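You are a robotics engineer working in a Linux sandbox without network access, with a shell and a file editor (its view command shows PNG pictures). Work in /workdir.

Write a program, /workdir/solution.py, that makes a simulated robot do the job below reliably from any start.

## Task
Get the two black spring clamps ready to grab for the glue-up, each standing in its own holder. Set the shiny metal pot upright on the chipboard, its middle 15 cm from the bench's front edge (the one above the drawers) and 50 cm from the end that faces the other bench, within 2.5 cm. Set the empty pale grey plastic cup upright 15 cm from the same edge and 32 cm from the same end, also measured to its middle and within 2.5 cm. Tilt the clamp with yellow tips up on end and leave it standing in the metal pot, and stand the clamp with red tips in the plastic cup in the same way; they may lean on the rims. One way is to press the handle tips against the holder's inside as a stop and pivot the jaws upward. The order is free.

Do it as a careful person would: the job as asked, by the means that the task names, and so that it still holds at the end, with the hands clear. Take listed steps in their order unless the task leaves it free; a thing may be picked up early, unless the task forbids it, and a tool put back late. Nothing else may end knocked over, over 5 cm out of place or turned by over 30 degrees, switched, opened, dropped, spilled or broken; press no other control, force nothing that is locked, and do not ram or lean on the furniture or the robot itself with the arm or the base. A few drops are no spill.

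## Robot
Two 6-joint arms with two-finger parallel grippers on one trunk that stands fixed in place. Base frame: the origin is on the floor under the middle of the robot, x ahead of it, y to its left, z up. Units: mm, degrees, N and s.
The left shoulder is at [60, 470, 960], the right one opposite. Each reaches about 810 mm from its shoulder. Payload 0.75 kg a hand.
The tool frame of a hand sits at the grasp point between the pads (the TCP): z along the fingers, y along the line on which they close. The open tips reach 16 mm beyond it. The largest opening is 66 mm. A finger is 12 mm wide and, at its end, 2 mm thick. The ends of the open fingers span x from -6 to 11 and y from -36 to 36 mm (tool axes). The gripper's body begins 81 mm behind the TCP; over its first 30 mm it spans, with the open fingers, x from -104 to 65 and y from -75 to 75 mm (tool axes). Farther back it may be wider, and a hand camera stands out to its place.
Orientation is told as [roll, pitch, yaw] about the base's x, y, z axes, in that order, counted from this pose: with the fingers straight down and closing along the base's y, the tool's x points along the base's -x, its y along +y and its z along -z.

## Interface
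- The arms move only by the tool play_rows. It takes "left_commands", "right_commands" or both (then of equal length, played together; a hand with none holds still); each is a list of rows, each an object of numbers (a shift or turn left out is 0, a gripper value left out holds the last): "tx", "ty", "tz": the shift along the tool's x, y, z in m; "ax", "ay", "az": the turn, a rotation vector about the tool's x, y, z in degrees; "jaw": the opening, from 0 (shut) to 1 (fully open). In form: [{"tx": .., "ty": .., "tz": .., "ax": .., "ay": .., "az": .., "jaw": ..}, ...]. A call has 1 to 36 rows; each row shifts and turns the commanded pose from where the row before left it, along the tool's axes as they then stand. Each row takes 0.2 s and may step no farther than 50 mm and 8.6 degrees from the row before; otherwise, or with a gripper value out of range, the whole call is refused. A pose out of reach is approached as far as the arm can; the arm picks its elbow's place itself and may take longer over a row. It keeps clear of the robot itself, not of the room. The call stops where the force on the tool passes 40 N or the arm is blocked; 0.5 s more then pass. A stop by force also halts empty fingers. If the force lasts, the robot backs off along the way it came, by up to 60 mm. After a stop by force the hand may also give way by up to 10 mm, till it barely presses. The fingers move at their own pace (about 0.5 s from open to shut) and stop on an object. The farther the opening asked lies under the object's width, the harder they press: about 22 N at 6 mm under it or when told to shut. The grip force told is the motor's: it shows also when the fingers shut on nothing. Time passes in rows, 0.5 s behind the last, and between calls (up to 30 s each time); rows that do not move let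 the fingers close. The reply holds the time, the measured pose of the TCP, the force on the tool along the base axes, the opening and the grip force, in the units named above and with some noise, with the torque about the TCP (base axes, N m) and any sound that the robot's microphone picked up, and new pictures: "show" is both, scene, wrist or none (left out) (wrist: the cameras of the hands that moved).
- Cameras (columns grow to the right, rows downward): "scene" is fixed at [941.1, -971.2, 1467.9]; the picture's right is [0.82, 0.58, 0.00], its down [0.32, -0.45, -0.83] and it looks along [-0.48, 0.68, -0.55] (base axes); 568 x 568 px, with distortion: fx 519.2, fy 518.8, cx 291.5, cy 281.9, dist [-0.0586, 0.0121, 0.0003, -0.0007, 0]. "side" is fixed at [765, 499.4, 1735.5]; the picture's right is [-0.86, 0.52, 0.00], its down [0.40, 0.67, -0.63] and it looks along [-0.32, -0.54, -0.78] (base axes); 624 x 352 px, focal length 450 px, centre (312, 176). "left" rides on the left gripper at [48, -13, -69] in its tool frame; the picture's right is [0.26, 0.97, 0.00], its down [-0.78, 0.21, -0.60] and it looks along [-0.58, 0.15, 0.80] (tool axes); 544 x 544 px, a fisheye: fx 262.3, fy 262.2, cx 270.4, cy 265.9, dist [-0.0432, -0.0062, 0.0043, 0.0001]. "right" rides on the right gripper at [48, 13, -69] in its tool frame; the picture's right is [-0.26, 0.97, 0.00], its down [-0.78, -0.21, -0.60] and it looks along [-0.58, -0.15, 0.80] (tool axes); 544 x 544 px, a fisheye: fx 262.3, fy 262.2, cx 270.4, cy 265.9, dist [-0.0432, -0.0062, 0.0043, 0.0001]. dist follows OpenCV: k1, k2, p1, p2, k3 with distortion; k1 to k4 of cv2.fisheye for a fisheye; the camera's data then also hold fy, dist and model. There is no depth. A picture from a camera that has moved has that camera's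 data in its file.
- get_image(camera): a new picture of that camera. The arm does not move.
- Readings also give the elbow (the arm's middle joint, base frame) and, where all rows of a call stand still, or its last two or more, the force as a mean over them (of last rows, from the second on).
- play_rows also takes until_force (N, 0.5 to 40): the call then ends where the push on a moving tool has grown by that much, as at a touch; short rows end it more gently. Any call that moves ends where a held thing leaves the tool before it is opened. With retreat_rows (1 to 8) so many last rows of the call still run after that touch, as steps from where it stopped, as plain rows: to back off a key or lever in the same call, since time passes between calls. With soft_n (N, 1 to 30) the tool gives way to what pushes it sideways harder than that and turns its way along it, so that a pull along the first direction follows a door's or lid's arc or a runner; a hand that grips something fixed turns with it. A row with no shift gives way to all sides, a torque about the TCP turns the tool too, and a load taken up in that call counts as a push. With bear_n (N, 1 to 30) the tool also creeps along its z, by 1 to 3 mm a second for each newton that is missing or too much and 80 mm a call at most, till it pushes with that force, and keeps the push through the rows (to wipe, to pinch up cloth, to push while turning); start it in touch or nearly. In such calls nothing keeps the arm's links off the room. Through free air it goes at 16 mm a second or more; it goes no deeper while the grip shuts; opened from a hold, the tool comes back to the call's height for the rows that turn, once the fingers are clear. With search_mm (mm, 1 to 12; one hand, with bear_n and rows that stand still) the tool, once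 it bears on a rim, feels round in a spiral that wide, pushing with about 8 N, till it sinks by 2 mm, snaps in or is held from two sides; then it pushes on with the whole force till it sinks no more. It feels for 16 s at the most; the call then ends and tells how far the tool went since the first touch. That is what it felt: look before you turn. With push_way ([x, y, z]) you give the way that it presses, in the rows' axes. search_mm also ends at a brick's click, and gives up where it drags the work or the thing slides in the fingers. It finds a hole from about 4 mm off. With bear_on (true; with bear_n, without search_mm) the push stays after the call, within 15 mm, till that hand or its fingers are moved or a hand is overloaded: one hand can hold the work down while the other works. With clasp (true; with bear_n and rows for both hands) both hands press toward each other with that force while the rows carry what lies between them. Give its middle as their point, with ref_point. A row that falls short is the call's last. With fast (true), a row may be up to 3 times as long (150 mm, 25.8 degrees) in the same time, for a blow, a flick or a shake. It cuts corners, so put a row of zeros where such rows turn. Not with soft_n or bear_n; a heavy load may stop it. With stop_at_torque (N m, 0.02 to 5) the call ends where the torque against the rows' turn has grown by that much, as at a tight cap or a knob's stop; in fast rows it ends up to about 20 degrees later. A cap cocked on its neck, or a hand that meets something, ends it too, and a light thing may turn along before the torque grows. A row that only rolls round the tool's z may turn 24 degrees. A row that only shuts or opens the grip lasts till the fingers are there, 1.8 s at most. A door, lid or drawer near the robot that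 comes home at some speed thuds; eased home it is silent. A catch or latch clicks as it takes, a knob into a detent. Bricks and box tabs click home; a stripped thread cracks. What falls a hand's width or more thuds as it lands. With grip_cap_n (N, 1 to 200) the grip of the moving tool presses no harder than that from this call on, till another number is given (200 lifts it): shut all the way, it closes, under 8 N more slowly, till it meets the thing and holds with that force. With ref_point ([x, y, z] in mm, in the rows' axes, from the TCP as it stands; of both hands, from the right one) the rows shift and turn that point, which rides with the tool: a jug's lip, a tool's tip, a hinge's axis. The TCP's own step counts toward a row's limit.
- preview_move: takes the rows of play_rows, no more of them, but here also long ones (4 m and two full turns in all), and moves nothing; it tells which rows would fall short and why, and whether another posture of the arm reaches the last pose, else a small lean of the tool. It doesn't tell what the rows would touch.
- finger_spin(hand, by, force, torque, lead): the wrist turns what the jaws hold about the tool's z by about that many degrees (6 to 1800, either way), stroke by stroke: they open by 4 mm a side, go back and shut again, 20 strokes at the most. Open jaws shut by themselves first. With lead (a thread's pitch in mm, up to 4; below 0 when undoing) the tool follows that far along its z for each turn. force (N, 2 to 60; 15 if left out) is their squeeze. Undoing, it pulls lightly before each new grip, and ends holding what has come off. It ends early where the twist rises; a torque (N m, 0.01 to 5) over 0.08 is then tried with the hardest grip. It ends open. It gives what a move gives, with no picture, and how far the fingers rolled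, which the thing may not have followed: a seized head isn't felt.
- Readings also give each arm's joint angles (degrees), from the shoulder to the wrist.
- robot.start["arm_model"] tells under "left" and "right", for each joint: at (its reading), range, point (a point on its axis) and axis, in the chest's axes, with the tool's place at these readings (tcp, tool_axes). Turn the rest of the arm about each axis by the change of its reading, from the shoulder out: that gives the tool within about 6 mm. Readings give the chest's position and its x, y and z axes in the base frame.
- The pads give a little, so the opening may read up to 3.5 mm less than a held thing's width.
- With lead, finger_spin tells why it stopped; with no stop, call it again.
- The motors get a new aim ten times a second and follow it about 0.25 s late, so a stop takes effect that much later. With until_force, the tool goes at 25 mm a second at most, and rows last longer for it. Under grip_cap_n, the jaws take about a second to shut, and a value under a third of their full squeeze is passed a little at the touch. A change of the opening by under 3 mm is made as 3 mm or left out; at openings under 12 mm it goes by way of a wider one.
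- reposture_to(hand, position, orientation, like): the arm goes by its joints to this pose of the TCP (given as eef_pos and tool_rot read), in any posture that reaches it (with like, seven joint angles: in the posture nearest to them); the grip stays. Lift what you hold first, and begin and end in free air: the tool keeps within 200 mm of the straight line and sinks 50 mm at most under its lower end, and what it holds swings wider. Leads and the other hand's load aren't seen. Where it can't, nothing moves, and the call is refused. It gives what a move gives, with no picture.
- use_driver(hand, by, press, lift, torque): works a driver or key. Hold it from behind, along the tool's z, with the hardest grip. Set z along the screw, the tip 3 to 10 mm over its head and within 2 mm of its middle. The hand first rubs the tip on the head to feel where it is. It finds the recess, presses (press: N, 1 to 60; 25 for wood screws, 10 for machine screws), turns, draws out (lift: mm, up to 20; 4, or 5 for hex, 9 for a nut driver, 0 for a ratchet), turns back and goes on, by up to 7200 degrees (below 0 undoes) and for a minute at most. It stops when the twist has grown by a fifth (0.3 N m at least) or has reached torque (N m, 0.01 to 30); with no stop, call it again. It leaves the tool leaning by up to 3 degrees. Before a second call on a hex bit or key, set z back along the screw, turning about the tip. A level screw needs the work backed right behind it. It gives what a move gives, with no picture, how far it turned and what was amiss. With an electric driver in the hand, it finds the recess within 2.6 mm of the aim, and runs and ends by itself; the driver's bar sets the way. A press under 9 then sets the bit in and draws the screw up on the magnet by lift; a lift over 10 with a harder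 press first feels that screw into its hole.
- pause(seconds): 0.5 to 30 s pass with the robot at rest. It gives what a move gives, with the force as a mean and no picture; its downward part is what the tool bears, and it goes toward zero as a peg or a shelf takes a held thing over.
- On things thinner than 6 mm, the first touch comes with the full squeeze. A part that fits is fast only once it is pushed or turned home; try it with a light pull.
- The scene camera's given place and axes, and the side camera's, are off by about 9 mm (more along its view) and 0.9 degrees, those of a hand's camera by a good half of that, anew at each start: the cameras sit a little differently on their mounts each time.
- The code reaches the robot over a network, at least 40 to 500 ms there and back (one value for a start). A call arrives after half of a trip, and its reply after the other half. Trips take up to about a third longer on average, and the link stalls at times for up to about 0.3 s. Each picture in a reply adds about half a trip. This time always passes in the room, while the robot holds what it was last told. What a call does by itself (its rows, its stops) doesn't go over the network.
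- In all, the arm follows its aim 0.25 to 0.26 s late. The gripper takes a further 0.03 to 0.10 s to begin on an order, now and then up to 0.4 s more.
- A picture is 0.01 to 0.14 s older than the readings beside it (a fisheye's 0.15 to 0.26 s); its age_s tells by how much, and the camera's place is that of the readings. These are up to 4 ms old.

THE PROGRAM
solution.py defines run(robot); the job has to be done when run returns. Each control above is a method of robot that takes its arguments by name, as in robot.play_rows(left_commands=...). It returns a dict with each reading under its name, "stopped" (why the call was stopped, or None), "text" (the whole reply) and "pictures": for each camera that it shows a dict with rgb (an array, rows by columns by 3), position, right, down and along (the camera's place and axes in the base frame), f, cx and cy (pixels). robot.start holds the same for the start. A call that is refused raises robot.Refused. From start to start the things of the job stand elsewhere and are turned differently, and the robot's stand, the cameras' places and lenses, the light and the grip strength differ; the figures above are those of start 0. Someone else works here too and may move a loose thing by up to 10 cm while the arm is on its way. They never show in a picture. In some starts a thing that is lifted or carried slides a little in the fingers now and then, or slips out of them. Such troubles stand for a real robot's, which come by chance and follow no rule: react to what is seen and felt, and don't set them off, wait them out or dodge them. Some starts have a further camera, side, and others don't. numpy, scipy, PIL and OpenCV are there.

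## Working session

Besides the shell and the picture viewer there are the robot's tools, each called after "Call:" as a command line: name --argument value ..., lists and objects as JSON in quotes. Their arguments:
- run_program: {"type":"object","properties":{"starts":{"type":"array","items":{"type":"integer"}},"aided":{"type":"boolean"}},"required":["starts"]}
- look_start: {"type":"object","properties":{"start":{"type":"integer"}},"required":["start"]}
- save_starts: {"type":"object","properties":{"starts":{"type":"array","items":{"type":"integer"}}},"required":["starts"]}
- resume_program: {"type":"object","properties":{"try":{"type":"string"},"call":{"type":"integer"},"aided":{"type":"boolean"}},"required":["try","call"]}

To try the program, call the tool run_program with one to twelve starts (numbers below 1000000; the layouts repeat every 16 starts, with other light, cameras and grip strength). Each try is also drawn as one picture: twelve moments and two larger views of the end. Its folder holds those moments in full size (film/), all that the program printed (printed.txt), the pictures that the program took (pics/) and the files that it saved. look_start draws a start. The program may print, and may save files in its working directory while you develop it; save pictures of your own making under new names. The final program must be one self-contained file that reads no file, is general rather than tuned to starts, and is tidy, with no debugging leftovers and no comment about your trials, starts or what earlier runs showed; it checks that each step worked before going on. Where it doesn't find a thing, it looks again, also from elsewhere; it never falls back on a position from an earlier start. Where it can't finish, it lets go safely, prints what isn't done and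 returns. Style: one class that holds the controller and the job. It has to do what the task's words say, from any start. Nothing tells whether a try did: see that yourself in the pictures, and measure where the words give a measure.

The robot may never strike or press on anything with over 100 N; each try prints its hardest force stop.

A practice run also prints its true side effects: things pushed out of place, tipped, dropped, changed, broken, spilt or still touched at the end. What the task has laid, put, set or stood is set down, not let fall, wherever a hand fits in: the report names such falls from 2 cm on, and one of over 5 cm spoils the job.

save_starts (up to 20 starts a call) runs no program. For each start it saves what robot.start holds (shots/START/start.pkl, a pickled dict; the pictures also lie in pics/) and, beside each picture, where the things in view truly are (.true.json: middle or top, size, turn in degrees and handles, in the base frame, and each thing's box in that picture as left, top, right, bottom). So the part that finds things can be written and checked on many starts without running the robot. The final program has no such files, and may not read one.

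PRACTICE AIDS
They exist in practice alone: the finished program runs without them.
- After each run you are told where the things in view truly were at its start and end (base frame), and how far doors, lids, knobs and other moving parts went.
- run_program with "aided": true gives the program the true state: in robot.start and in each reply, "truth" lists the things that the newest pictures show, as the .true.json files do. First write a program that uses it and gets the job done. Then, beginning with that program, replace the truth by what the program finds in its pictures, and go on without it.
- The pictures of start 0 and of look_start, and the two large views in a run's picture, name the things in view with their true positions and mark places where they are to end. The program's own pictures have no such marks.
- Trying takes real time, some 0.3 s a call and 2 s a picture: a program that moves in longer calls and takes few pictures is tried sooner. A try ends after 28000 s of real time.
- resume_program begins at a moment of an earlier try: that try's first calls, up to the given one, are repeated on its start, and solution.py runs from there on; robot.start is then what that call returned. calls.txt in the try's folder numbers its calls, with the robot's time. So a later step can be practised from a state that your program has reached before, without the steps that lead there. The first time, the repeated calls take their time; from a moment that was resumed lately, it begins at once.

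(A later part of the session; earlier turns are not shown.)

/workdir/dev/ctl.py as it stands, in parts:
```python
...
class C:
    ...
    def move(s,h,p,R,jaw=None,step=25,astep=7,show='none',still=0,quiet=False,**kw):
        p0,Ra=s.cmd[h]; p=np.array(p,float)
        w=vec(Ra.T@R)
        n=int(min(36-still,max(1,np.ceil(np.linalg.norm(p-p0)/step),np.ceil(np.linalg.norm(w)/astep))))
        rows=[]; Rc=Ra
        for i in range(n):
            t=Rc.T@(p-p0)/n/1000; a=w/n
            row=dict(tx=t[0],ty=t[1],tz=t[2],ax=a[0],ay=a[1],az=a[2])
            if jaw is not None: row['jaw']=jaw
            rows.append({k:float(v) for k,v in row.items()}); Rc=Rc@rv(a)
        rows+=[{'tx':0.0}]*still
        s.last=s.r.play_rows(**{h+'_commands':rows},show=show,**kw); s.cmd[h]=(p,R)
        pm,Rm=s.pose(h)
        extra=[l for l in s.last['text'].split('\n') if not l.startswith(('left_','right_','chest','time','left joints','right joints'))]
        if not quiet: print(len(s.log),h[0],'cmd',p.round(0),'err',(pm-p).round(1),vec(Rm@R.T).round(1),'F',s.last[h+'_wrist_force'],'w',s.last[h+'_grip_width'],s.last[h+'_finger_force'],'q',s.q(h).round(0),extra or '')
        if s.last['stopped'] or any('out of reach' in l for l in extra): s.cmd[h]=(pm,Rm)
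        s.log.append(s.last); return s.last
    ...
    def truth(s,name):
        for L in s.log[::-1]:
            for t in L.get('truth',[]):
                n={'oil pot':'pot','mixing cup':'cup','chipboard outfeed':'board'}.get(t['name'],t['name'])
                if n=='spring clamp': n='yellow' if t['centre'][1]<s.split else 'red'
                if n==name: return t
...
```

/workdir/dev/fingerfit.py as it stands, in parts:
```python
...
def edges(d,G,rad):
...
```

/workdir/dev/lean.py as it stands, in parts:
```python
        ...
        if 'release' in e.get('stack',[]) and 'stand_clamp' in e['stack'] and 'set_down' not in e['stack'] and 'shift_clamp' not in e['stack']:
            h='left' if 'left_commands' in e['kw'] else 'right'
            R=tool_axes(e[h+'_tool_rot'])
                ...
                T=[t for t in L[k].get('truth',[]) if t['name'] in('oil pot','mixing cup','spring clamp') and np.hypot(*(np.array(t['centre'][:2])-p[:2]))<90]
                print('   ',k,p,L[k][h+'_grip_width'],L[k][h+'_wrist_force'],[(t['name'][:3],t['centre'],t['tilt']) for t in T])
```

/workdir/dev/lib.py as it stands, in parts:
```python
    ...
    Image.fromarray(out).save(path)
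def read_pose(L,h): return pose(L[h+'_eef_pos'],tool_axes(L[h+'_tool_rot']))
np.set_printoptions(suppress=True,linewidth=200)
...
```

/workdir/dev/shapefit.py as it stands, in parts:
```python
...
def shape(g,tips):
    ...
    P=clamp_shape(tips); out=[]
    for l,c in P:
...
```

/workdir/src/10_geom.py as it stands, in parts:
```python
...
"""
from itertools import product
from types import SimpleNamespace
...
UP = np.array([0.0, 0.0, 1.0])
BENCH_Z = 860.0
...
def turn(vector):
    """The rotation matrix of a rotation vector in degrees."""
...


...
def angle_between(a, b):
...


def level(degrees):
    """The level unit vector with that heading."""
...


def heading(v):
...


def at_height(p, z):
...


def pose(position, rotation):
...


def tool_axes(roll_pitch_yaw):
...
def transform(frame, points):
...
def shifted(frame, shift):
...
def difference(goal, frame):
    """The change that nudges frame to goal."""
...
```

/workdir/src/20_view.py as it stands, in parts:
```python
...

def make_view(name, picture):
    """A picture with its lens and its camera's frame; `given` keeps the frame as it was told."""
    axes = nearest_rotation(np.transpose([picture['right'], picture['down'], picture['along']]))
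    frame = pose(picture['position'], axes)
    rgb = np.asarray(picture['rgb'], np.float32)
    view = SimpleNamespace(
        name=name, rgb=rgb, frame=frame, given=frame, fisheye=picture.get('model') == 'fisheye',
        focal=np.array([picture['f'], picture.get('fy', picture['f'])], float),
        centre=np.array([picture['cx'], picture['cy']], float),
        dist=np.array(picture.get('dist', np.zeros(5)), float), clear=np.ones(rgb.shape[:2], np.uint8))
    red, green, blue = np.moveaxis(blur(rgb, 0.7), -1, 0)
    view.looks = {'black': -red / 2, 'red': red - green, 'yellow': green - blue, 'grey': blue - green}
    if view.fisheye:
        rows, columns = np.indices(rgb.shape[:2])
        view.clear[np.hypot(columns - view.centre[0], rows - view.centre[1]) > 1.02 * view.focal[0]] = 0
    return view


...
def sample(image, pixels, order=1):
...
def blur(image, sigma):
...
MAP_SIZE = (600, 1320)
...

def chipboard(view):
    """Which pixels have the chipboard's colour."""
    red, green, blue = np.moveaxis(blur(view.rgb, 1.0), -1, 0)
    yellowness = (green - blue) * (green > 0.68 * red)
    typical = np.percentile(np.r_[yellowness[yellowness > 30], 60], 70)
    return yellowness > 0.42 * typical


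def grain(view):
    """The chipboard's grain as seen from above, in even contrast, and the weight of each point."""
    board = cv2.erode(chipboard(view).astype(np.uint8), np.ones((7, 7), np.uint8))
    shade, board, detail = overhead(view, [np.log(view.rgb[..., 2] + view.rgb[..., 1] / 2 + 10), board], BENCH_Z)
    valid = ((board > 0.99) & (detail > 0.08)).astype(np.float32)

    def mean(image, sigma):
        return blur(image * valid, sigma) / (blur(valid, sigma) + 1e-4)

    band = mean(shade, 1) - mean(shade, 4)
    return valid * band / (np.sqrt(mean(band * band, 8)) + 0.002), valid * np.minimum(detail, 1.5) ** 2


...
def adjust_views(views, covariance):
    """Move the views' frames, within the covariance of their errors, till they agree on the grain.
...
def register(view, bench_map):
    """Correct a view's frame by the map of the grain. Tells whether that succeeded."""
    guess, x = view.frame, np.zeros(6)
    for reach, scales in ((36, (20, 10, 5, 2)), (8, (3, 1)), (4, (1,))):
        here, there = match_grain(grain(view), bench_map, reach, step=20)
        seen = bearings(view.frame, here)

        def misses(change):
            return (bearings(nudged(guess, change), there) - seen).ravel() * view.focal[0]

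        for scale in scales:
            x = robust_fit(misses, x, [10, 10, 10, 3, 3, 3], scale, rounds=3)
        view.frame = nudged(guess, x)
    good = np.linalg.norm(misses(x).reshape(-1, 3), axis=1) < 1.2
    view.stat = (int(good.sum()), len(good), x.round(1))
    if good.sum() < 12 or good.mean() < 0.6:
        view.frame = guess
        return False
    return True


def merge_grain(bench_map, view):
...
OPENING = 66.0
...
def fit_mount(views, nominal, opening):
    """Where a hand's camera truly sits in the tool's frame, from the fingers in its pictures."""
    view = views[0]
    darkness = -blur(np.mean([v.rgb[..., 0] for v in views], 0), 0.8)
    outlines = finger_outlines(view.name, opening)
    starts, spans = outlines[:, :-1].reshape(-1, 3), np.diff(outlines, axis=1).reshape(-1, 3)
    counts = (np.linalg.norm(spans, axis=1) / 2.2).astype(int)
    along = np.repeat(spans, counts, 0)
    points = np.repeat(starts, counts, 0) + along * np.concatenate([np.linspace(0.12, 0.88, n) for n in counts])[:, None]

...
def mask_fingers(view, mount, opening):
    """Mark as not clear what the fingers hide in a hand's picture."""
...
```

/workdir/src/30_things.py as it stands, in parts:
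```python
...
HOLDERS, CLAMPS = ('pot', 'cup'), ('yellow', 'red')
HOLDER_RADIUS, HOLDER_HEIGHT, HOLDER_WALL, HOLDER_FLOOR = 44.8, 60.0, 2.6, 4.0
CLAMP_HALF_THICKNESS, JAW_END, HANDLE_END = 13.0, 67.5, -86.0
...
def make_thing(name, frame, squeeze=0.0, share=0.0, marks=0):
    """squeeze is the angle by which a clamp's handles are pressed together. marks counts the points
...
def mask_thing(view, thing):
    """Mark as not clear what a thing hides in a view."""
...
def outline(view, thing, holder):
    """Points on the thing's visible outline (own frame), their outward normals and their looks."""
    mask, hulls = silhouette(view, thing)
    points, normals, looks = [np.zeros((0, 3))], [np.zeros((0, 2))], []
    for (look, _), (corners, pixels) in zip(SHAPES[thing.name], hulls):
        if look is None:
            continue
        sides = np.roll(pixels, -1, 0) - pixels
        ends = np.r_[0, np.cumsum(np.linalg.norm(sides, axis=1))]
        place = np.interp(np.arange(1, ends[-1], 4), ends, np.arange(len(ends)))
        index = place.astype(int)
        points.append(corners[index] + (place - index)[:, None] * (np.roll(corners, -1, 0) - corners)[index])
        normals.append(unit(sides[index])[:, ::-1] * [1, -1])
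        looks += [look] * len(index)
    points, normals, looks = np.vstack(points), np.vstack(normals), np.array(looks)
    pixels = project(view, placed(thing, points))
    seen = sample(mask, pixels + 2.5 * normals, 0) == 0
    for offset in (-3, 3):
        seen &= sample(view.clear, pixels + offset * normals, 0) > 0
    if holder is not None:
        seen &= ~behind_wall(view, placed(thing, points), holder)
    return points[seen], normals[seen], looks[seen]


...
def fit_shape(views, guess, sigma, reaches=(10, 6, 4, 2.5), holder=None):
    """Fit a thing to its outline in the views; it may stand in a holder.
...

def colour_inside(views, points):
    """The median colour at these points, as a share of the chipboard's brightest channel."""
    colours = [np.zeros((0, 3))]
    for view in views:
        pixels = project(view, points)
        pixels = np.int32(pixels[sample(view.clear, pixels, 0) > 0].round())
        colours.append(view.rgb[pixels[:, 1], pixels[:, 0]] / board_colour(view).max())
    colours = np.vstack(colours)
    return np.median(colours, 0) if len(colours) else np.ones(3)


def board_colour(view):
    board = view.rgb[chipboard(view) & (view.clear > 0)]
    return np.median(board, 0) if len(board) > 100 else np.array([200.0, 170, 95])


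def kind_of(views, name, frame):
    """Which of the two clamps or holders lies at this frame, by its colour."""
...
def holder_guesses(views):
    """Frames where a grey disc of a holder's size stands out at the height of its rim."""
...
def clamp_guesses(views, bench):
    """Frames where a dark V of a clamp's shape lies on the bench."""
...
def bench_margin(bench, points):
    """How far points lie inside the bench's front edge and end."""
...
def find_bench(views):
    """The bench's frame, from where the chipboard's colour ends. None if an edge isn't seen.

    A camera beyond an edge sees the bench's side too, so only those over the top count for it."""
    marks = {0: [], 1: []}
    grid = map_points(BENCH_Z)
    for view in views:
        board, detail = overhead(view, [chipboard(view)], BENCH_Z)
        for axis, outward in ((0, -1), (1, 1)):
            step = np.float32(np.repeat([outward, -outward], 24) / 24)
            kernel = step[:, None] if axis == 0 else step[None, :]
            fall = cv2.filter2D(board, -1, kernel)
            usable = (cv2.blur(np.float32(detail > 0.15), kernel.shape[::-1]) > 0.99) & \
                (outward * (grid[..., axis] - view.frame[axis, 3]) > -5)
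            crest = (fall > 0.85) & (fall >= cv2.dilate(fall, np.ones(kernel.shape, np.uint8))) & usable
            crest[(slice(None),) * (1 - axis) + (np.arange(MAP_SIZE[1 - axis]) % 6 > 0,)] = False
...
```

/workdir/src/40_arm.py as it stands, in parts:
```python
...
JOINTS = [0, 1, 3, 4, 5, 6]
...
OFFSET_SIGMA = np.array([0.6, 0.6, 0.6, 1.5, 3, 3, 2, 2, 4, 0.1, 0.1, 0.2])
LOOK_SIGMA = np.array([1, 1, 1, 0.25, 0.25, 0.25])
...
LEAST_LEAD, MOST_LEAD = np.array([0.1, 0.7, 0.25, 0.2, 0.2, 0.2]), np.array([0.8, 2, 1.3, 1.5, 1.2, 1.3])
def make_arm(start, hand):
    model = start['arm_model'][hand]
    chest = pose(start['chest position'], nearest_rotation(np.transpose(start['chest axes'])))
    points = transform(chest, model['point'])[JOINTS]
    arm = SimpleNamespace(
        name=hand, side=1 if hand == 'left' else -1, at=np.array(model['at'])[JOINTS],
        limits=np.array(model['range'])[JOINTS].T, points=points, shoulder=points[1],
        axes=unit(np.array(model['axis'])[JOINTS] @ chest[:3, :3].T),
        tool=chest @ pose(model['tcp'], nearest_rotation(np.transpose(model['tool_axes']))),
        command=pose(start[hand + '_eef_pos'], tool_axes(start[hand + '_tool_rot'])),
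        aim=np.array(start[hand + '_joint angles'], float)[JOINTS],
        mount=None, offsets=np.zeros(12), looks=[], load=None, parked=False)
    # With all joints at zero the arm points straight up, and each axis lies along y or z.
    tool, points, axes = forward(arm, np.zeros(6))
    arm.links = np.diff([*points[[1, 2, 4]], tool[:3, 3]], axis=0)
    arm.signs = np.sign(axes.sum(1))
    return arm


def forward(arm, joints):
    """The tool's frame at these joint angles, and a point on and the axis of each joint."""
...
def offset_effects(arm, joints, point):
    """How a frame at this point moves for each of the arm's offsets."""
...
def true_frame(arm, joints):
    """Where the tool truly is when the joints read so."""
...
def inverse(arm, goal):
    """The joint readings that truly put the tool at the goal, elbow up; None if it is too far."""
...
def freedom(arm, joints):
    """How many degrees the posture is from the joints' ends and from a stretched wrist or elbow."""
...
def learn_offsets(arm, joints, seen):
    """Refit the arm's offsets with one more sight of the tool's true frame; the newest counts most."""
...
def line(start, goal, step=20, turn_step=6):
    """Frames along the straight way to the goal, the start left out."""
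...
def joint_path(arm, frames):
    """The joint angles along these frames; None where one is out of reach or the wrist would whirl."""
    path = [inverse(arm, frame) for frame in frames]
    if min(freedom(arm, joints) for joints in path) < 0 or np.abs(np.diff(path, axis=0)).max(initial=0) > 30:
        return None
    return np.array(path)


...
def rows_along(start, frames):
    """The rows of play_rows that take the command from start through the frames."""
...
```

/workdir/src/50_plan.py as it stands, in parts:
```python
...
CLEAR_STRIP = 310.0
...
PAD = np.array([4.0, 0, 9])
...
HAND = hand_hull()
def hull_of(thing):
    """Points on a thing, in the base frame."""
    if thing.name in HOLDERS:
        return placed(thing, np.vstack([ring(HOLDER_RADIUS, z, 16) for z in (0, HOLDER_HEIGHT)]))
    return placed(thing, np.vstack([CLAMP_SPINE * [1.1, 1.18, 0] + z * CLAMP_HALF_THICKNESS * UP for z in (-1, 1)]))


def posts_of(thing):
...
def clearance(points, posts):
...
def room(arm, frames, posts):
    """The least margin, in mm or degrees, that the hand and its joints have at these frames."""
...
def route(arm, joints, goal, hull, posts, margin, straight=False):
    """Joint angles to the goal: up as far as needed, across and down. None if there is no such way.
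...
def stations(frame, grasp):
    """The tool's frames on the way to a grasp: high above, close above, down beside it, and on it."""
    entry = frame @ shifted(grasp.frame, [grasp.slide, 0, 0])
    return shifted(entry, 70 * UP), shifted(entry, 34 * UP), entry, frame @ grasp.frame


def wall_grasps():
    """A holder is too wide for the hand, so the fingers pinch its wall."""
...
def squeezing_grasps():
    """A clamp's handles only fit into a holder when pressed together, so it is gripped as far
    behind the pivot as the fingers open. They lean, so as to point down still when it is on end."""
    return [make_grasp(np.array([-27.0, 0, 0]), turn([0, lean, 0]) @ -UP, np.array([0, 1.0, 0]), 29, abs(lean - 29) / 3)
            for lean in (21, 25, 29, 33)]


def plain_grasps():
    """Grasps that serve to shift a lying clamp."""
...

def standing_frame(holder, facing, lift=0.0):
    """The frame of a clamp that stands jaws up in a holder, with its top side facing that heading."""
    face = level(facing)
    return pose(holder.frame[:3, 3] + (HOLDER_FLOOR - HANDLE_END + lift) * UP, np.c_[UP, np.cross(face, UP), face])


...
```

View /tmp/a.png

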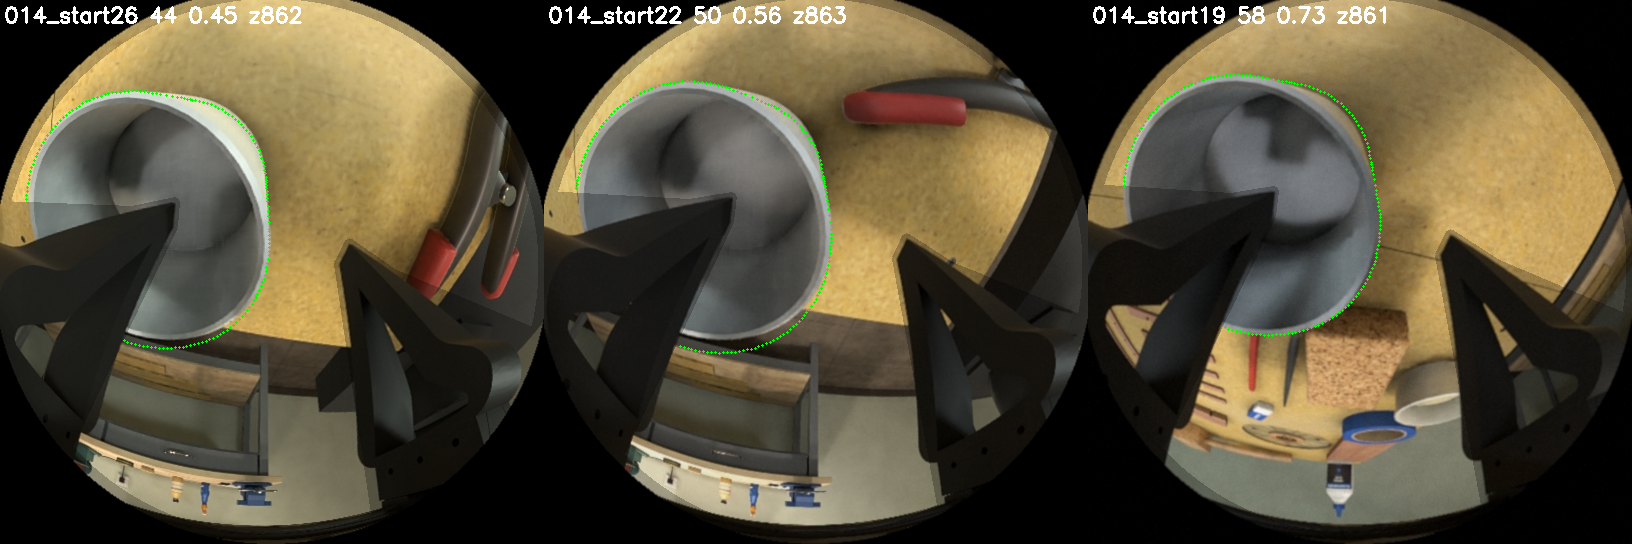

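```bash
cd /workdir; cp -r src src_v14; python - <<'E'
import re
def sub(f,a,b,n=1):
    s=open(f).read(); assert s.count(a)>=1,(f,a); open(f,'w').write(s.replace(a,b) if n==0 else s.replace(a,b,n))
sub('src/10_geom.py',"from itertools import product","from collections import Counter\nfrom itertools import product")
f='src/20_view.py'
s=open(f).read()
old=s[s.index("def chipboard(view):"):s.index("def grain(view):")]
s=s.replace(old,'')
s=s.replace("def make_view(name, picture):",'''def chipboard(rgb):
    """Which pixels have the chipboard's colour."""
    red, green, blue = np.moveaxis(blur(rgb, 1.0), -1, 0)
    yellowness = (green - blue) * (green > 0.68 * red)
    typical = np.percentile(np.r_[yellowness[yellowness > 30], 60], 70)
    return np.uint8(yellowness > 0.42 * typical)


def make_view(name, picture):''')
s=s.replace("""        dist=np.array(picture.get('dist', np.zeros(5)), float), clear=np.ones(rgb.shape[:2], np.uint8))""","""        dist=np.array(picture.get('dist', np.zeros(5)), float),
        board=chipboard(rgb), clear=np.ones(rgb.shape[:2], np.uint8))""")
s=s.replace("chipboard(view).astype(np.uint8)","view.board")
s=s.replace("    view.stat = (int(good.sum()), len(good), x.round(1))\n","    view.stat = (int(good.sum()), len(good), x.round(1))  # DEV\n")
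open(f,'w').write(s)
f='src/30_things.py'
sub(f,"view.rgb[chipboard(view) & (view.clear > 0)]","view.rgb[view.board * view.clear > 0]")
sub(f,"[chipboard(view)]","[view.board]")
sub(f,"""    if holder is not None:
        seen &= ~behind""","""    if thing.name in HOLDERS:
        seen &= sample(view.board, pixels + 7 * normals, 0) > 0
    if holder is not None:
        seen &= ~behind""")
sub(f,'''"""Points on the thing's visible outline (own frame), their outward normals and their looks."""''','''"""Points on the thing's visible outline (own frame), their outward normals and their looks.

    A holder's outline shows only against the chipboard."""''')
sub(f,"def colour_inside(",'''def best_fit(views, guesses, sigma, holder=None):
    """Fit a thing roughly from each guess, and the best of them finely."""
    rough = [fit_shape(views, guess, sigma, (16, 9), holder) for guess in guesses]
    return fit_shape(views, max(rough, key=lambda thing: thing.share), sigma, (8, 6, 4, 2.5), holder)


def colour_inside(''')
f='src/50_plan.py'
s=open(f).read()
s=s[:s.index("def standing_frame(")]+'''def standing_frame(holder, facing, lift=0.0, lean=0.0):
    """The frame of a clamp that stands jaws up in a holder, with its top side facing that heading."""
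    face = level(facing)
    axes = np.c_[UP, np.cross(face, UP), face] @ turn([0, lean, 0])
    return pose(holder.frame[:3, 3] + (HOLDER_FLOOR + lift) * UP - HANDLE_END * axes[:, 0], axes)


def is_on_end(name, frame):
    return name in CLAMPS and angle_between(frame[:3, 0], UP) < 40


def stands_in(clamp, holder):
    foot = transform(clamp.frame, [HANDLE_END, 0, 0]) - holder.frame[:3, 3]
    return is_on_end(clamp.name, clamp.frame) and np.hypot(*foot[:2]) < 22 and foot[2] < 20
'''
s=s.replace("np.array([-27.0, 0, 0]), turn([0, lean, 0]) @ -UP, np.array([0, 1.0, 0]), 29,","np.array([-25.5, 0, 1.5]), turn([0, lean, 0]) @ -UP, np.array([0, 1.0, 0]), 27.5,")
s=s.replace("entry = frame @ shifted(grasp.frame, [grasp.slide, 0, 0])","entry = shifted(frame @ shifted(grasp.frame, [grasp.slide, 0, 0]), 2 * UP)")
s=s.replace("return shifted(entry, 70 * UP), shifted(entry, 34 * UP), entry","return shifted(entry, 68 * UP), shifted(entry, 32 * UP), entry")
open(f,'w').write(s)
sub('src/40_arm.py',"load=None, parked=False)","load=None, gripped_at=None, parked=False)")
E
cat > src/60_job.py <<'E'


# ----------------------------------------------------------------------------------- the job

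HOLDER_OF = dict(zip(CLAMPS, HOLDERS))
TITLES = {'pot': 'the metal pot', 'cup': 'the plastic cup',
          'yellow': 'the clamp with yellow tips', 'red': 'the clamp with red tips'}
FROM_FRONT, FROM_END = 150.0, {'pot': 500.0, 'cup': 320.0}
# How far from its place a holder may be while it is empty, and once it has its clamp.
EMPTY_TOLERANCE, FULL_TOLERANCE = 9, 20
# The squeeze of a clamp that stands in a holder, and the least with which it is put in.
WEDGED, LEAST_SQUEEZE = 6.5, 11
# How far a fit may move a thing: three shifts, three turns and the squeeze.
UPRIGHT = [15, 15, 1, 0.5, 0.5, 0.01, 0.01]
LYING = [15, 15, 1.5, 2, 2, 10, 0.01]
FREE = [6, 6, 6, 6, 6, 6, 8]
# The share of its outline by which a thing counts as seen.
SEEN = 0.45
# Places to look from: ahead of and inward from the shoulder, the hand's lean and its turn.
LOOKOUTS = (((290, 330, 12, 0), (330, 170, 22, -20), (300, 20, 25, -30)),
            ((340, 280, 15, -50), (380, 60, 25, 15), (230, 160, 0, -70)))
PARKING = (280, 0, 20, -30)
MOST_TRIES = 6


class Setback(Exception):
    """A step didn't go as planned; the job carries on from what is seen next."""


class Job:
    """The controller of both arms, what it knows of the bench, and the steps of the job."""

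    def __init__(self, robot):
        self.robot, self.state = robot, robot.start
        self.arms = {hand: make_arm(robot.start, hand) for hand in ('left', 'right')}
        self.fixed_cameras = [name for name in robot.start['pictures'] if name not in self.arms]
        self.map, self.bench = None, None
        # Each thing as it was last seen, and the names of those that have to be looked for.
        self.things, self.unsure = {}, set(TITLES)
        self.tries = Counter()

    # ------------------------------------------------------------------------------- readings

    def joints(self, arm):
        return np.array(self.state[arm.name + '_joint angles'], float)[JOINTS]

    def reading(self, arm):
        return pose(self.state[arm.name + '_eef_pos'], tool_axes(self.state[arm.name + '_tool_rot']))

    def tool(self, arm):
        """The tool's true frame, as well as it is known."""
        return true_frame(arm, self.joints(arm))

    def opening(self, arm):
        return self.state[arm.name + '_grip_width']

    def carried(self, arm):
        """The hand's load, with its frame in the base frame."""
        return make_thing(arm.load.name, self.tool(arm) @ arm.load.frame, arm.load.squeeze)

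    # --------------------------------------------------------------------------------- moving

    def play(self, arm, rows, **options):
        for first in range(0, len(rows), 36):
            try:
                self.state = self.robot.play_rows(**{arm.name + '_commands': rows[first:first + 36]}, **options)
                trouble = self.state['stopped'] or ('out of reach' in self.state['text'] and 'out of reach')
            except self.robot.Refused as refusal:
                trouble = str(refusal)
            if trouble:
                arm.command, arm.aim = self.reading(arm), self.joints(arm)
                raise Setback(f'the {arm.name} arm stopped short ({trouble})')

    def follow(self, arm, path):
        """Take the arm through these joint angles."""
        joints, frames = self.joints(arm), []
        lead = np.clip(arm.aim - joints, -MOST_LEAD, MOST_LEAD)
        for target in path:
            way = np.sign(target - joints) * (np.abs(target - joints) > 0.1)
            lead = np.where(way == 0, lead, way * np.maximum(way * lead, LEAST_LEAD))
            joints, arm.aim = target, target + lead
            frames.append(forward(arm, arm.aim)[0])
        rows = rows_along(arm.command, frames)
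        arm.command, arm.parked = frames[-1], False
        self.play(arm, rows)

    def move(self, arm, goal, step=8):
        """Move straight to a true frame."""
        path = joint_path(arm, line(self.tool(arm), goal, step, 3))
        if path is None:
            raise Setback(f'the {arm.name} arm cannot reach that far')
        self.follow(arm, path)

    def rise(self, arm, height, step=8):
        self.move(arm, shifted(self.tool(arm), height * UP), step)

    def settle(self, arm, goal, tolerance=1.5):
        """Move to a true frame and take up what the soft joints leave of the way."""
        for _ in range(6):
            miss = difference(goal, self.tool(arm))
            if np.linalg.norm(miss[:3]) < tolerance and np.linalg.norm(miss[3:]) < tolerance:
                break
            self.move(arm, goal)

    def way(self, arm, joints, goal, load):
        """A route for the hand, empty or with a load (a thing in the tool's frame)."""
        if load is None:
            return route(arm, joints, goal, HAND, self.posts(arm), 24)
        return route(arm, joints, goal, np.vstack([HAND, hull_of(load)]), self.posts(arm, load.name), 12,
                     straight=load.name in HOLDERS)

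    def travel(self, arm, goal):
        """Go to a true frame round whatever is in the way, with the other arm parked."""
        for other in self.arms.values():
            if other is not arm:
                self.park(other)
        self.go(arm, goal)

    def go(self, arm, goal):
        path = self.way(arm, self.joints(arm), goal, arm.load)
        if path is None:
            raise Setback(f'the {arm.name} arm finds no free way')
        self.follow(arm, path)

    def park(self, arm):
        if not arm.parked:
            self.go(arm, self.lookout(arm, *PARKING))
            arm.parked = True

    @staticmethod
    def lookout(arm, ahead, inward, lean, yaw):
        return pose(at_height(arm.shoulder + [ahead, -arm.side * inward, 0], BENCH_Z + 205),
                    tool_axes([0, lean, -arm.side * yaw]))

    def set_jaws(self, arm, jaw):
        self.play(arm, [{'jaw': jaw}] * 3)

    def posts(self, arm, *left_out):
        """What this arm has to keep clear of."""
        far = 1e5
        posts = [[0, 0, far, BENCH_Z]]
        if self.bench is not None:
            posts.append([*transform(self.bench, [CLEAR_STRIP + far, 0, 0])[:2], far, BENCH_Z + 35])
        for each in self.arms.values():
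            posts.append([*each.shoulder[:2], 70, BENCH_Z + 200])
            if each is not arm:
                posts.append([*self.lookout(each, *PARKING)[:2, 3], 120, far])
        for name, thing in self.things.items():
            if name not in left_out:
                posts += posts_of(thing)
        return np.array(posts)

    # -------------------------------------------------------------------------------- looking

    def take_picture(self, arm):
        self.play(arm, [{'tx': 0.0}], show='wrist')
        view = make_view(arm.name, self.state['pictures'][arm.name])
        view.joints, view.opening = self.joints(arm), self.opening(arm)
        view.nominal_mount = np.linalg.inv(self.reading(arm)) @ view.given
        return view

    def look(self, arm):
        """A new view from a hand, placed by the grain; it also corrects the arm's offsets."""
        view = self.take_picture(arm)
        mask_fingers(view, arm.mount, view.opening)
        view.frame = self.tool(arm) @ arm.mount
        if arm.load is None and register(view, self.map):
            learn_offsets(arm, view.joints, view.frame @ np.linalg.inv(arm.mount))
            self.map = merge_grain(self.map, view)
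        self.robot.keep(view, self.things)  # DEV
        return view

    def survey(self):
        """Look over the bench from both hands: calibrates them, maps the grain and finds the edges."""
        views = []
        for arm in self.arms.values():
            own = []
            for place in LOOKOUTS[(self.tries[self.survey, ] - 1) % 2]:
                self.go(arm, self.lookout(arm, *place))
                own.append(self.take_picture(arm))
            self.park(arm)
            arm.mount, arm.looks = fit_mount(own, own[-1].nominal_mount, self.opening(arm)), []
            if arm.mount is None:
                raise Setback(f'the {arm.name} hand does not make out its fingers')
            for view in own:
                mask_fingers(view, arm.mount, view.opening)
                view.frame = view.given = forward(arm, view.joints)[0] @ arm.mount
            views += own
        views += [make_view(name, self.robot.get_image(camera=name)['pictures'][name]) for name in self.fixed_cameras]
        adjust_views(views, self.survey_covariance(views))
        self.map = (np.zeros(MAP_SIZE, np.float32),) * 2
        for view in views:
            self.map = merge_grain(self.map, view)
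            if view.name in self.arms:
                arm = self.arms[view.name]
                learn_offsets(arm, view.joints, view.frame @ np.linalg.inv(arm.mount))
        self.bench = find_bench(views)
        if self.bench is None:
            raise Setback("the bench's edges are not seen")
        self.search(TITLES, views)

    def survey_covariance(self, views):
        """How the errors of the views' frames hang together: those of one hand share its offsets."""
        covariance = np.zeros((len(views), 6, len(views), 6))
        for i, a in enumerate(views):
            if a.name not in self.arms:
                covariance[i, :, i] = np.diag([7, 7, 7, 0.6, 0.6, 0.6]) ** 2
                continue
            covariance[i, :, i] = np.diag(LOOK_SIGMA ** 2)
            for j, b in enumerate(views):
                if b.name == a.name:
                    effects = [offset_effects(self.arms[a.name], v.joints, v.frame[:3, 3]) * OFFSET_SIGMA for v in (a, b)]
                    covariance[i, :, j] += effects[0] @ effects[1].T
        return covariance.reshape(6 * len(views), -1)

    def note(self, thing):
        """Take a fit for true if enough of its outline bears it out. Tells whether it does."""
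        self.robot.note('   fit', thing.name, thing.frame[:3, 3].round(1), round(angle_between(thing.frame[:3, 0], UP)), round(thing.squeeze, 1), round(thing.share, 2), thing.marks)  # DEV
        if thing.share > SEEN:
            self.things[thing.name] = thing
            self.unsure.discard(thing.name)
            self.tries[self.look_for, thing.name] = 0
        else:
            self.unsure.add(thing.name)
        return thing.share > SEEN

    def confirm(self, name, views):
        """Fit a thing anew near where it was last seen. Tells whether it is there."""
        frame = self.things[name].frame
        if name in HOLDERS:
            return self.note(best_fit(views, [make_thing(name, pose(at_height(frame[:3, 3], BENCH_Z), np.eye(3)))], UPRIGHT))
        if is_on_end(name, frame):
            return self.confirm_standing(name, views, [heading(frame[:3, 2])])
        flat = pose(at_height(frame[:3, 3], BENCH_Z + CLAMP_HALF_THICKNESS), turn(heading(frame[:3, 0]) * UP))
        return self.note(best_fit(views, [make_thing(name, flat)], LYING))

    def confirm_standing(self, name, views, facings):
        """Tells whether a clamp is seen in its holder, facing one of these ways."""
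        holder = self.things[HOLDER_OF[name]]
        guesses = [make_thing(name, standing_frame(holder, facing, 2, lean), WEDGED)
                   for facing, lean in product(facings, range(-24, 25, 8))]
        return self.note(best_fit(views, guesses, FREE, holder))

    def search(self, names, views):
        """Look anywhere on the bench for those of these things that are in doubt."""
        wanted, close = self.unsure.intersection(names), [view for view in views if view.fisheye]
        guesses = [('cup', guess) for guess in holder_guesses(views)] if wanted & set(HOLDERS) else []
        guesses += [('red', guess) for guess in clamp_guesses(views, self.bench)] if wanted & set(CLAMPS) else []
        fits = [fit_shape(close, make_thing(kind_of(close, kind, guess), guess), UPRIGHT if kind in HOLDERS else LYING)
                for kind, guess in guesses]
        for thing in sorted(fits, key=lambda thing: -thing.share):
            taken = any(np.linalg.norm(other.frame[:3, 3] - thing.frame[:3, 3]) < 30
                        for name, other in self.things.items() if name not in self.unsure)
            if thing.name in wanted & self.unsure and not taken:
                self.note(thing)

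    def locate(self, arm, name):
        """Look for a thing from where the hand is. Gives how far it is from where it was thought."""
        views, before = [self.look(arm)], self.things[name]
        if not self.confirm(name, views):
            self.search([name], views)
            raise Setback(f'{TITLES[name]} is not where it was')
        return np.abs(hull_of(self.things[name]).mean(0) - hull_of(before).mean(0)).max()

    def vantages(self, point):
        """Arms and frames from which to look down at a slant on this place, the nearest first."""
        options = []
        for arm, yaw in product(self.arms.values(), range(-120, 121, 30)):
            frame = pose(at_height(point - 55 * level(yaw), BENCH_Z + 225), tool_axes([0, -28, yaw]))
            if room(arm, [frame], self.posts(arm)) > 10:
                options.append((np.abs(inverse(arm, frame) - self.joints(arm)).sum(), arm, frame))
        return [option[1:] for option in sorted(options, key=lambda option: option[0])]

    def look_for(self, name):
        """Look for a thing that is in doubt: by turns at where it was, each time from elsewhere,
        and all over the bench."""
        attempt, overall = divmod(max(self.tries[self.look_for, name] - 1, 0), 2)
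        vantages = self.vantages(self.things[name].frame[:3, 3]) if name in self.things else []
        if vantages and not overall:
            arm, frame = vantages[3 * attempt % len(vantages)]
            tours = [(arm, [frame])]
        else:
            tours = [(arm, [self.lookout(arm, *place) for place in LOOKOUTS[(attempt + 1) % 2]])
                     for arm in self.arms.values()]
        clamp, holder = next(pair for pair in HOLDER_OF.items() if name in pair)
        for arm, frames in tours:
            views = []
            for frame in frames:
                self.travel(arm, frame)
                views.append(self.look(arm))
            for each in (holder, clamp):
                if each in self.unsure and not (each in self.things and self.confirm(each, views)):
                    self.search([each], views)
            if clamp in self.unsure and holder not in self.unsure:
                toward_arm = heading(arm.shoulder - self.things[holder].frame[:3, 3])
                self.confirm_standing(clamp, views[:1], toward_arm + np.arange(-80, 81, 20))
            if name not in self.unsure:
                break

    def check_load(self, arm):
        """See how the load lies in the fingers. Gives the view, with the load masked."""
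        view, expected = self.look(arm), self.carried(arm)
        load = fit_shape([view], expected, FREE, (24, 16, 10, 6, 4, 2.5))
        if load.share < SEEN and load.name in CLAMPS:
            grip = pose(transform(np.linalg.inv(arm.load.frame), PAD), np.eye(3))
            slips = [grip @ pose([slide, 0, 0], turn([0, angle, 0])) @ np.linalg.inv(grip)
                     for slide, angle in product((-15, 0, 15), range(-45, 46, 15))]
            load = best_fit([view], [make_thing(load.name, expected.frame @ slip, expected.squeeze) for slip in slips], FREE)
        self.robot.note('   load', load.name, difference(load.frame, expected.frame).round(1), transform(np.linalg.inv(load.frame) @ self.tool(arm), PAD).round(1), round(load.squeeze, 1), round(load.share, 2), load.marks, self.state[arm.name + '_finger_force'])  # DEV
        if load.share < SEEN or (load.name in CLAMPS and self.opening(arm) < 20):
            raise Setback(f'{TITLES[load.name]} is not properly in the hand')
        arm.load = make_thing(load.name, np.linalg.inv(self.tool(arm)) @ load.frame, load.squeeze)
        mask_thing(view, load)
        return view

    # ------------------------------------------------------------------------------- choosing

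    def goal(self, holder):
        return transform(self.bench, [FROM_FRONT, -FROM_END[holder], 0])

    def is_placed(self, holder, tolerance):
        return holder not in self.unsure and \
            np.linalg.norm((self.things[holder].frame[:3, 3] - self.goal(holder))[:2]) < tolerance

    def is_standing(self, clamp):
        names = clamp, HOLDER_OF[clamp]
        return self.unsure.isdisjoint(names) and stands_in(*map(self.things.get, names))

    def room_at(self, arm, name, frame, tools):
        """The room that the hand has at these frames, while it handles a thing at that frame."""
        within = [HOLDER_OF[name]] if is_on_end(name, frame) else []
        return room(arm, tools, self.posts(arm, name, *within))

    def choose(self, name, grasps, goals):
        """The arm, grasp and goal that leave the most room, or None."""
        frame, options = self.things[name].frame, []
        for arm, grasp in product(self.arms.values(), grasps):
            first = self.room_at(arm, name, frame, stations(frame, grasp))
            if first < 3:
                continue
            joints = inverse(arm, frame @ grasp.frame)
            for goal in goals:
                tool = goal @ grasp.frame
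                last = self.room_at(arm, name, goal, [tool, shifted(tool, 75 * UP)])
                if last >= 3:
                    effort = np.abs(inverse(arm, tool) - joints).sum() / 60
                    options.append((first + last - grasp.cost - effort, arm, grasp, joints, goal))
        for _, arm, grasp, joints, goal in sorted(options, key=lambda option: -option[0])[:12]:
            above = shifted(goal @ grasp.frame, (HOLDER_HEIGHT + 10) * is_on_end(name, goal) * UP)
            if self.way(arm, joints, above, make_thing(name, np.linalg.inv(grasp.frame))) is not None:
                return arm, grasp, goal
        return None

    def resting_places(self, name):
        """Free places to lay a clamp down, near to it, from which a hand can squeeze it."""
        reserved = [[*self.goal(holder)[:2], HOLDER_RADIUS, BENCH_Z + HOLDER_HEIGHT] for holder in HOLDERS]
        arm = min(self.arms.values(), key=lambda arm: np.linalg.norm(arm.shoulder - self.goal(HOLDER_OF[name])))
        posts = np.vstack([self.posts(arm, name), reserved])
        frames = [self.bench @ pose([depth, -along, CLAMP_HALF_THICKNESS], turn(yaw * UP))
                  for depth, along, yaw in product((100, 140, 180), range(90, 1000, 30), range(0, 360, 30))]
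        places = []
        for frame in sorted(frames, key=lambda frame: np.linalg.norm((frame - self.things[name].frame)[:3, 3])):
            hull = hull_of(make_thing(name, frame))
            if bench_margin(self.bench, hull).min() > 20 and clearance(hull, posts[1:]) > 20 and \
                    room(arm, stations(frame, squeezing_grasps()[2]), posts) > 10:
                places.append(frame)
            if len(places) == 24:
                break
        return places

    # ------------------------------------------------------------------------------- handling

    def pick(self, arm, name, grasp):
        """Close in on a thing, looking again at each stage, and grip it."""
        def station(index):
            return stations(self.things[name].frame, grasp)[index]

        self.travel(arm, station(0))
        if self.locate(arm, name) > 15:
            raise Setback(f'{TITLES[name]} has moved')
        self.move(arm, station(1))
        self.locate(arm, name)
        self.settle(arm, station(1))
        self.settle(arm, station(2))
        self.locate(arm, name)
        self.settle(arm, station(3))
        self.set_jaws(arm, 0.0)
        arm.gripped_at = self.tool(arm)
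        arm.load = make_thing(name, np.linalg.inv(arm.gripped_at) @ self.things[name].frame, 18.0 if grasp.slide else 0.0)
        self.check_load(arm)

    def release(self, arm):
        thing, arm.load = self.carried(arm), None
        self.things[thing.name] = make_thing(thing.name, thing.frame)
        self.unsure.add(thing.name)
        self.set_jaws(arm, 1.0)

    def set_down(self, arm, goal):
        """Carry the load to a frame on the bench, let go, and see where it has come to rest."""
        name = arm.load.name
        self.travel(arm, shifted(goal @ np.linalg.inv(arm.load.frame), 15 * UP))
        self.check_load(arm)
        tool = goal @ np.linalg.inv(arm.load.frame)
        self.settle(arm, shifted(tool, 10 * UP), 2.5)
        self.move(arm, shifted(tool, -3 * UP), 3)
        self.release(arm)
        self.rise(arm, 75)
        self.locate(arm, name)

    def place_holder(self, name):
        plan = self.choose(name, wall_grasps(), [pose(self.goal(name), turn(yaw * UP)) for yaw in range(0, 360, 30)])
        if plan is None:
            raise Setback(f'no way is found to carry {TITLES[name]}')
        arm, grasp, goal = plan
        self.pick(arm, name, grasp)
        self.set_down(arm, goal)

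    def shift_clamp(self, name):
        """Lay a clamp where it is out of the way and easy to take."""
        grasps = squeezing_grasps() if is_on_end(name, self.things[name].frame) else plain_grasps()
        plan = self.choose(name, grasps, self.resting_places(name))
        if plan is None:
            raise Setback(f'no way is found to shift {TITLES[name]}')
        arm, grasp, goal = plan
        self.pick(arm, name, grasp)
        self.set_down(arm, goal)

    def stand_clamp(self, name):
        holder = HOLDER_OF[name]
        goals = [standing_frame(self.things[holder], facing) for facing in range(0, 360, 15)]
        plan = self.choose(name, squeezing_grasps(), goals)
        if plan is None:
            self.shift_clamp(name)
            return
        arm, grasp, goal = plan
        self.pick(arm, name, grasp)
        self.travel(arm, shifted(goal, (HOLDER_HEIGHT + 10) * UP) @ np.linalg.inv(arm.load.frame))
        self.insert(arm, holder, heading(goal[:3, 2]))
        self.release(arm)
        # The open fingers first rise to where the clamp is slim, so as not to drag it along.
        tool = self.tool(arm)
        self.move(arm, shifted(tool, 32 * UP), 4)
        self.move(arm, shifted(tool, 55 * UP - 70 * tool[:3, 2]), 6)
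        self.look_for(holder)
        for clamp in CLAMPS:
            if clamp != name and self.is_standing(clamp):
                self.unsure |= {clamp, HOLDER_OF[clamp]}

    def insert(self, arm, holder, facing):
        """Lower the squeezed handles into the holder till they stand on its floor."""
        def tool_for(lift):
            return standing_frame(self.things[holder], facing, lift) @ np.linalg.inv(arm.load.frame)

        for _ in range(2):
            view = self.check_load(arm)
            # This view is not placed by the grain, so the holder is fitted more loosely.
            sigma = np.multiply(UPRIGHT, [1, 1, 3, 2, 2, 1, 1])
            if not self.note(best_fit([view], [self.things[holder]], sigma)) or not self.is_placed(holder, FULL_TOLERANCE):
                raise Setback(f'{TITLES[holder]} is not where it was')
            if arm.load.squeeze < LEAST_SQUEEZE or freedom(arm, inverse(arm, tool_for(0))) < 0:
                raise Setback(f'{TITLES[arm.load.name]} lies badly in the fingers')
            self.settle(arm, tool_for(HOLDER_HEIGHT + 3))
        self.unsure.add(holder)
        for lift in (HOLDER_HEIGHT - 16, 25, 4):
            self.settle(arm, tool_for(lift), 3)
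            self.robot.note('   lower', lift, difference(self.tool(arm), tool_for(lift)).round(1))  # DEV
            if self.tool(arm)[2, 3] > tool_for(lift)[2, 3] + 7:
                raise Setback('the handles have caught on the rim')

    def put_back(self, arm):
        """Lower the load onto the bench where it was gripped, or else where it is."""
        def grounded(tool):
            lowest = hull_of(make_thing(arm.load.name, tool @ arm.load.frame, arm.load.squeeze))[:, 2].min()
            return shifted(tool, (BENCH_Z - lowest) * UP)

        try:
            self.travel(arm, shifted(grounded(arm.gripped_at), 15 * UP))
        finally:
            self.move(arm, grounded(self.tool(arm)), 3)

    def still_holds(self, arm):
        try:
            self.check_load(arm)
            return True
        except Setback:
            return arm.load.name in CLAMPS and self.opening(arm) > 15

    def recover(self, arm):
        """After a setback: put back what the hand holds, open it and draw it clear."""
        if arm.load is not None:
            try:
                if self.still_holds(arm):
                    self.put_back(arm)
            finally:
                self.release(arm)
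        elif self.opening(arm) < OPENING - 5:
            self.set_jaws(arm, 1.0)
        height = BENCH_Z + 125 - self.tool(arm)[2, 3]
        if height > 10:
            self.rise(arm, height)

    # --------------------------------------------------------------------------- the whole job

    def in_the_way(self, holder):
        """The things that keep a holder from its place."""
        hull = hull_of(make_thing(holder, pose(self.goal(holder), np.eye(3))))
        return [name for name, thing in self.things.items()
                if name != holder and name not in self.unsure and clearance(hull, np.array(posts_of(thing))) < 8]

    def open_steps(self):
        """The steps that can be taken now, each a method and its arguments, the most pressing first."""
        if self.bench is None:
            yield self.survey,
            return
        yield from ((self.look_for, name) for name in TITLES if name in self.unsure)
        blockers, ready = [], []
        for clamp, holder in HOLDER_OF.items():
            if holder in self.unsure:
                continue
            if self.is_standing(clamp):
                blockers += [] if self.is_placed(holder, FULL_TOLERANCE) else [clamp]
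            elif self.is_placed(holder, EMPTY_TOLERANCE) or \
                    (self.tries[self.place_holder, holder] > 2 and self.is_placed(holder, FULL_TOLERANCE)):
                ready += [] if clamp in self.unsure else [clamp]
            elif self.in_the_way(holder):
                blockers += [name for name in self.in_the_way(holder) if name in CLAMPS]
            elif clamp not in self.unsure:
                yield self.place_holder, holder
        yield from ((self.shift_clamp, clamp) for clamp in blockers)
        yield from ((self.stand_clamp, clamp) for clamp in ready)

    def attempt(self, method, *arguments):
        """Take a step. Tells whether it went through."""
        try:
            method(*arguments)
            return True
        except Setback as setback:
            print(f'Setback: {setback}.')
            return False

    def report(self):
        undone = [f'{TITLES[holder]} is not seen at its place' for holder in HOLDERS
                  if not self.is_placed(holder, FULL_TOLERANCE)]
        undone += [f'{TITLES[clamp]} is not seen standing in {TITLES[holder]}' for clamp, holder in HOLDER_OF.items()
                   if not self.is_standing(clamp)]
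        print(f"Not done: {'; '.join(undone)}." if undone else 'Both clamps stand in their holders.')

    def run(self):
        while True:
            step = next((step for step in self.open_steps() if self.tries[step] < MOST_TRIES), None)
            if step is None:
                break
            self.tries[step] += 1
            print(step[0].__name__, *step[1:])  # DEV
            if not self.attempt(*step):
                for arm in self.arms.values():
                    for _ in range(2):
                        if self.attempt(self.recover, arm):
                            break
        for arm in self.arms.values():
            self.attempt(self.park, arm)
        self.report()
E
cat > dev/harness.py <<'E'
"""Development wrapper: logs every call."""
import pickle, numpy as np, inspect, copy
class Rec:
    def __init__(s,robot):
        s._r=robot; s.start=robot.start; s.Refused=robot.Refused; s.log=[dict(robot.start,call='start')]; s.job=None; s.f=open('trace.txt','w')
    def note(s,*a): print(*a,file=s.f,flush=True)
    def keep(s,view,things):
        s.log[-1].update(frame=view.frame.copy(),clear=np.packbits(view.clear),things=copy.deepcopy(things)); s.note('   reg',getattr(view,'stat','-'))
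    def __getattr__(s,n):
        f=getattr(s._r,n)
        def g(**kw):
            r=f(**kw); e=dict(r,call=n,kw=kw,stack=[x.function for x in inspect.stack(0)[1:8] if x.function not in('run','<module>','attempt')][::-1])
            if s.job is not None: e['cmd']={h:a.command.copy() for h,a in s.job.arms.items()}
            s.log.append(e)
            h='left' if 'left_commands' in kw else 'right' if 'right_commands' in kw else None
            extra=[l[:150] for l in r['text'].split('\n') if not l.startswith(('left_','right_','chest','time','left joints','right joints','stops so'))]
            s.note(len(s.log)-1,r.get('time'),'/'.join(e['stack'][-5:]),n if h is None else f"{h[0]} n={len(kw[h+'_commands'])} {r[h+'_eef_pos']} F={r[h+'_wrist_force']} w={r[h+'_grip_width']}",kw.get('camera',''),extra or '')
            return r
        return g
    def save(s):
        for e in s.log:
            for p in e.get('pictures',{}).values(): p['rgb']=np.asarray(p['rgb'],np.uint8)
        pickle.dump(s.log,open('log.pkl','wb'))
E
cat >> dev/lib.py <<'E'
def logged(run,call):
    """The view of a logged look, the things as known then, and the truth."""
    if logged.run!=run: logged.run=run; logged.L=pickle.load(open(f'/workdir/runs/{run}/log.pkl','rb'))
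    e=logged.L[call]; (n,p),=e['pictures'].items(); v=make_view(n,p); v.frame=e['frame']; v.clear=np.unpackbits(e['clear']).reshape(v.clear.shape).copy()
    return v,e['things'],e.get('truth')
logged.run=None
E
cat > solution.py <<'E'
import sys; sys.path.insert(0,'/workdir/dev')
from lib import *
from harness import Rec
def run(robot):
    r=Rec(robot); j=Job(r); r.job=j
    try: j.run()
    finally:
        r.save(); pickle.dump(dict(arms=j.arms,things=j.things,bench=j.bench),open('job.pkl','wb'))
E
python -c "
import sys; sys.path.insert(0,'dev')
from lib import *"; df -h /workdir | tail -1; du -sh runs
```

```text
/dev/vda        252G  3.3G   78G   4% /
1.2G	runs
```

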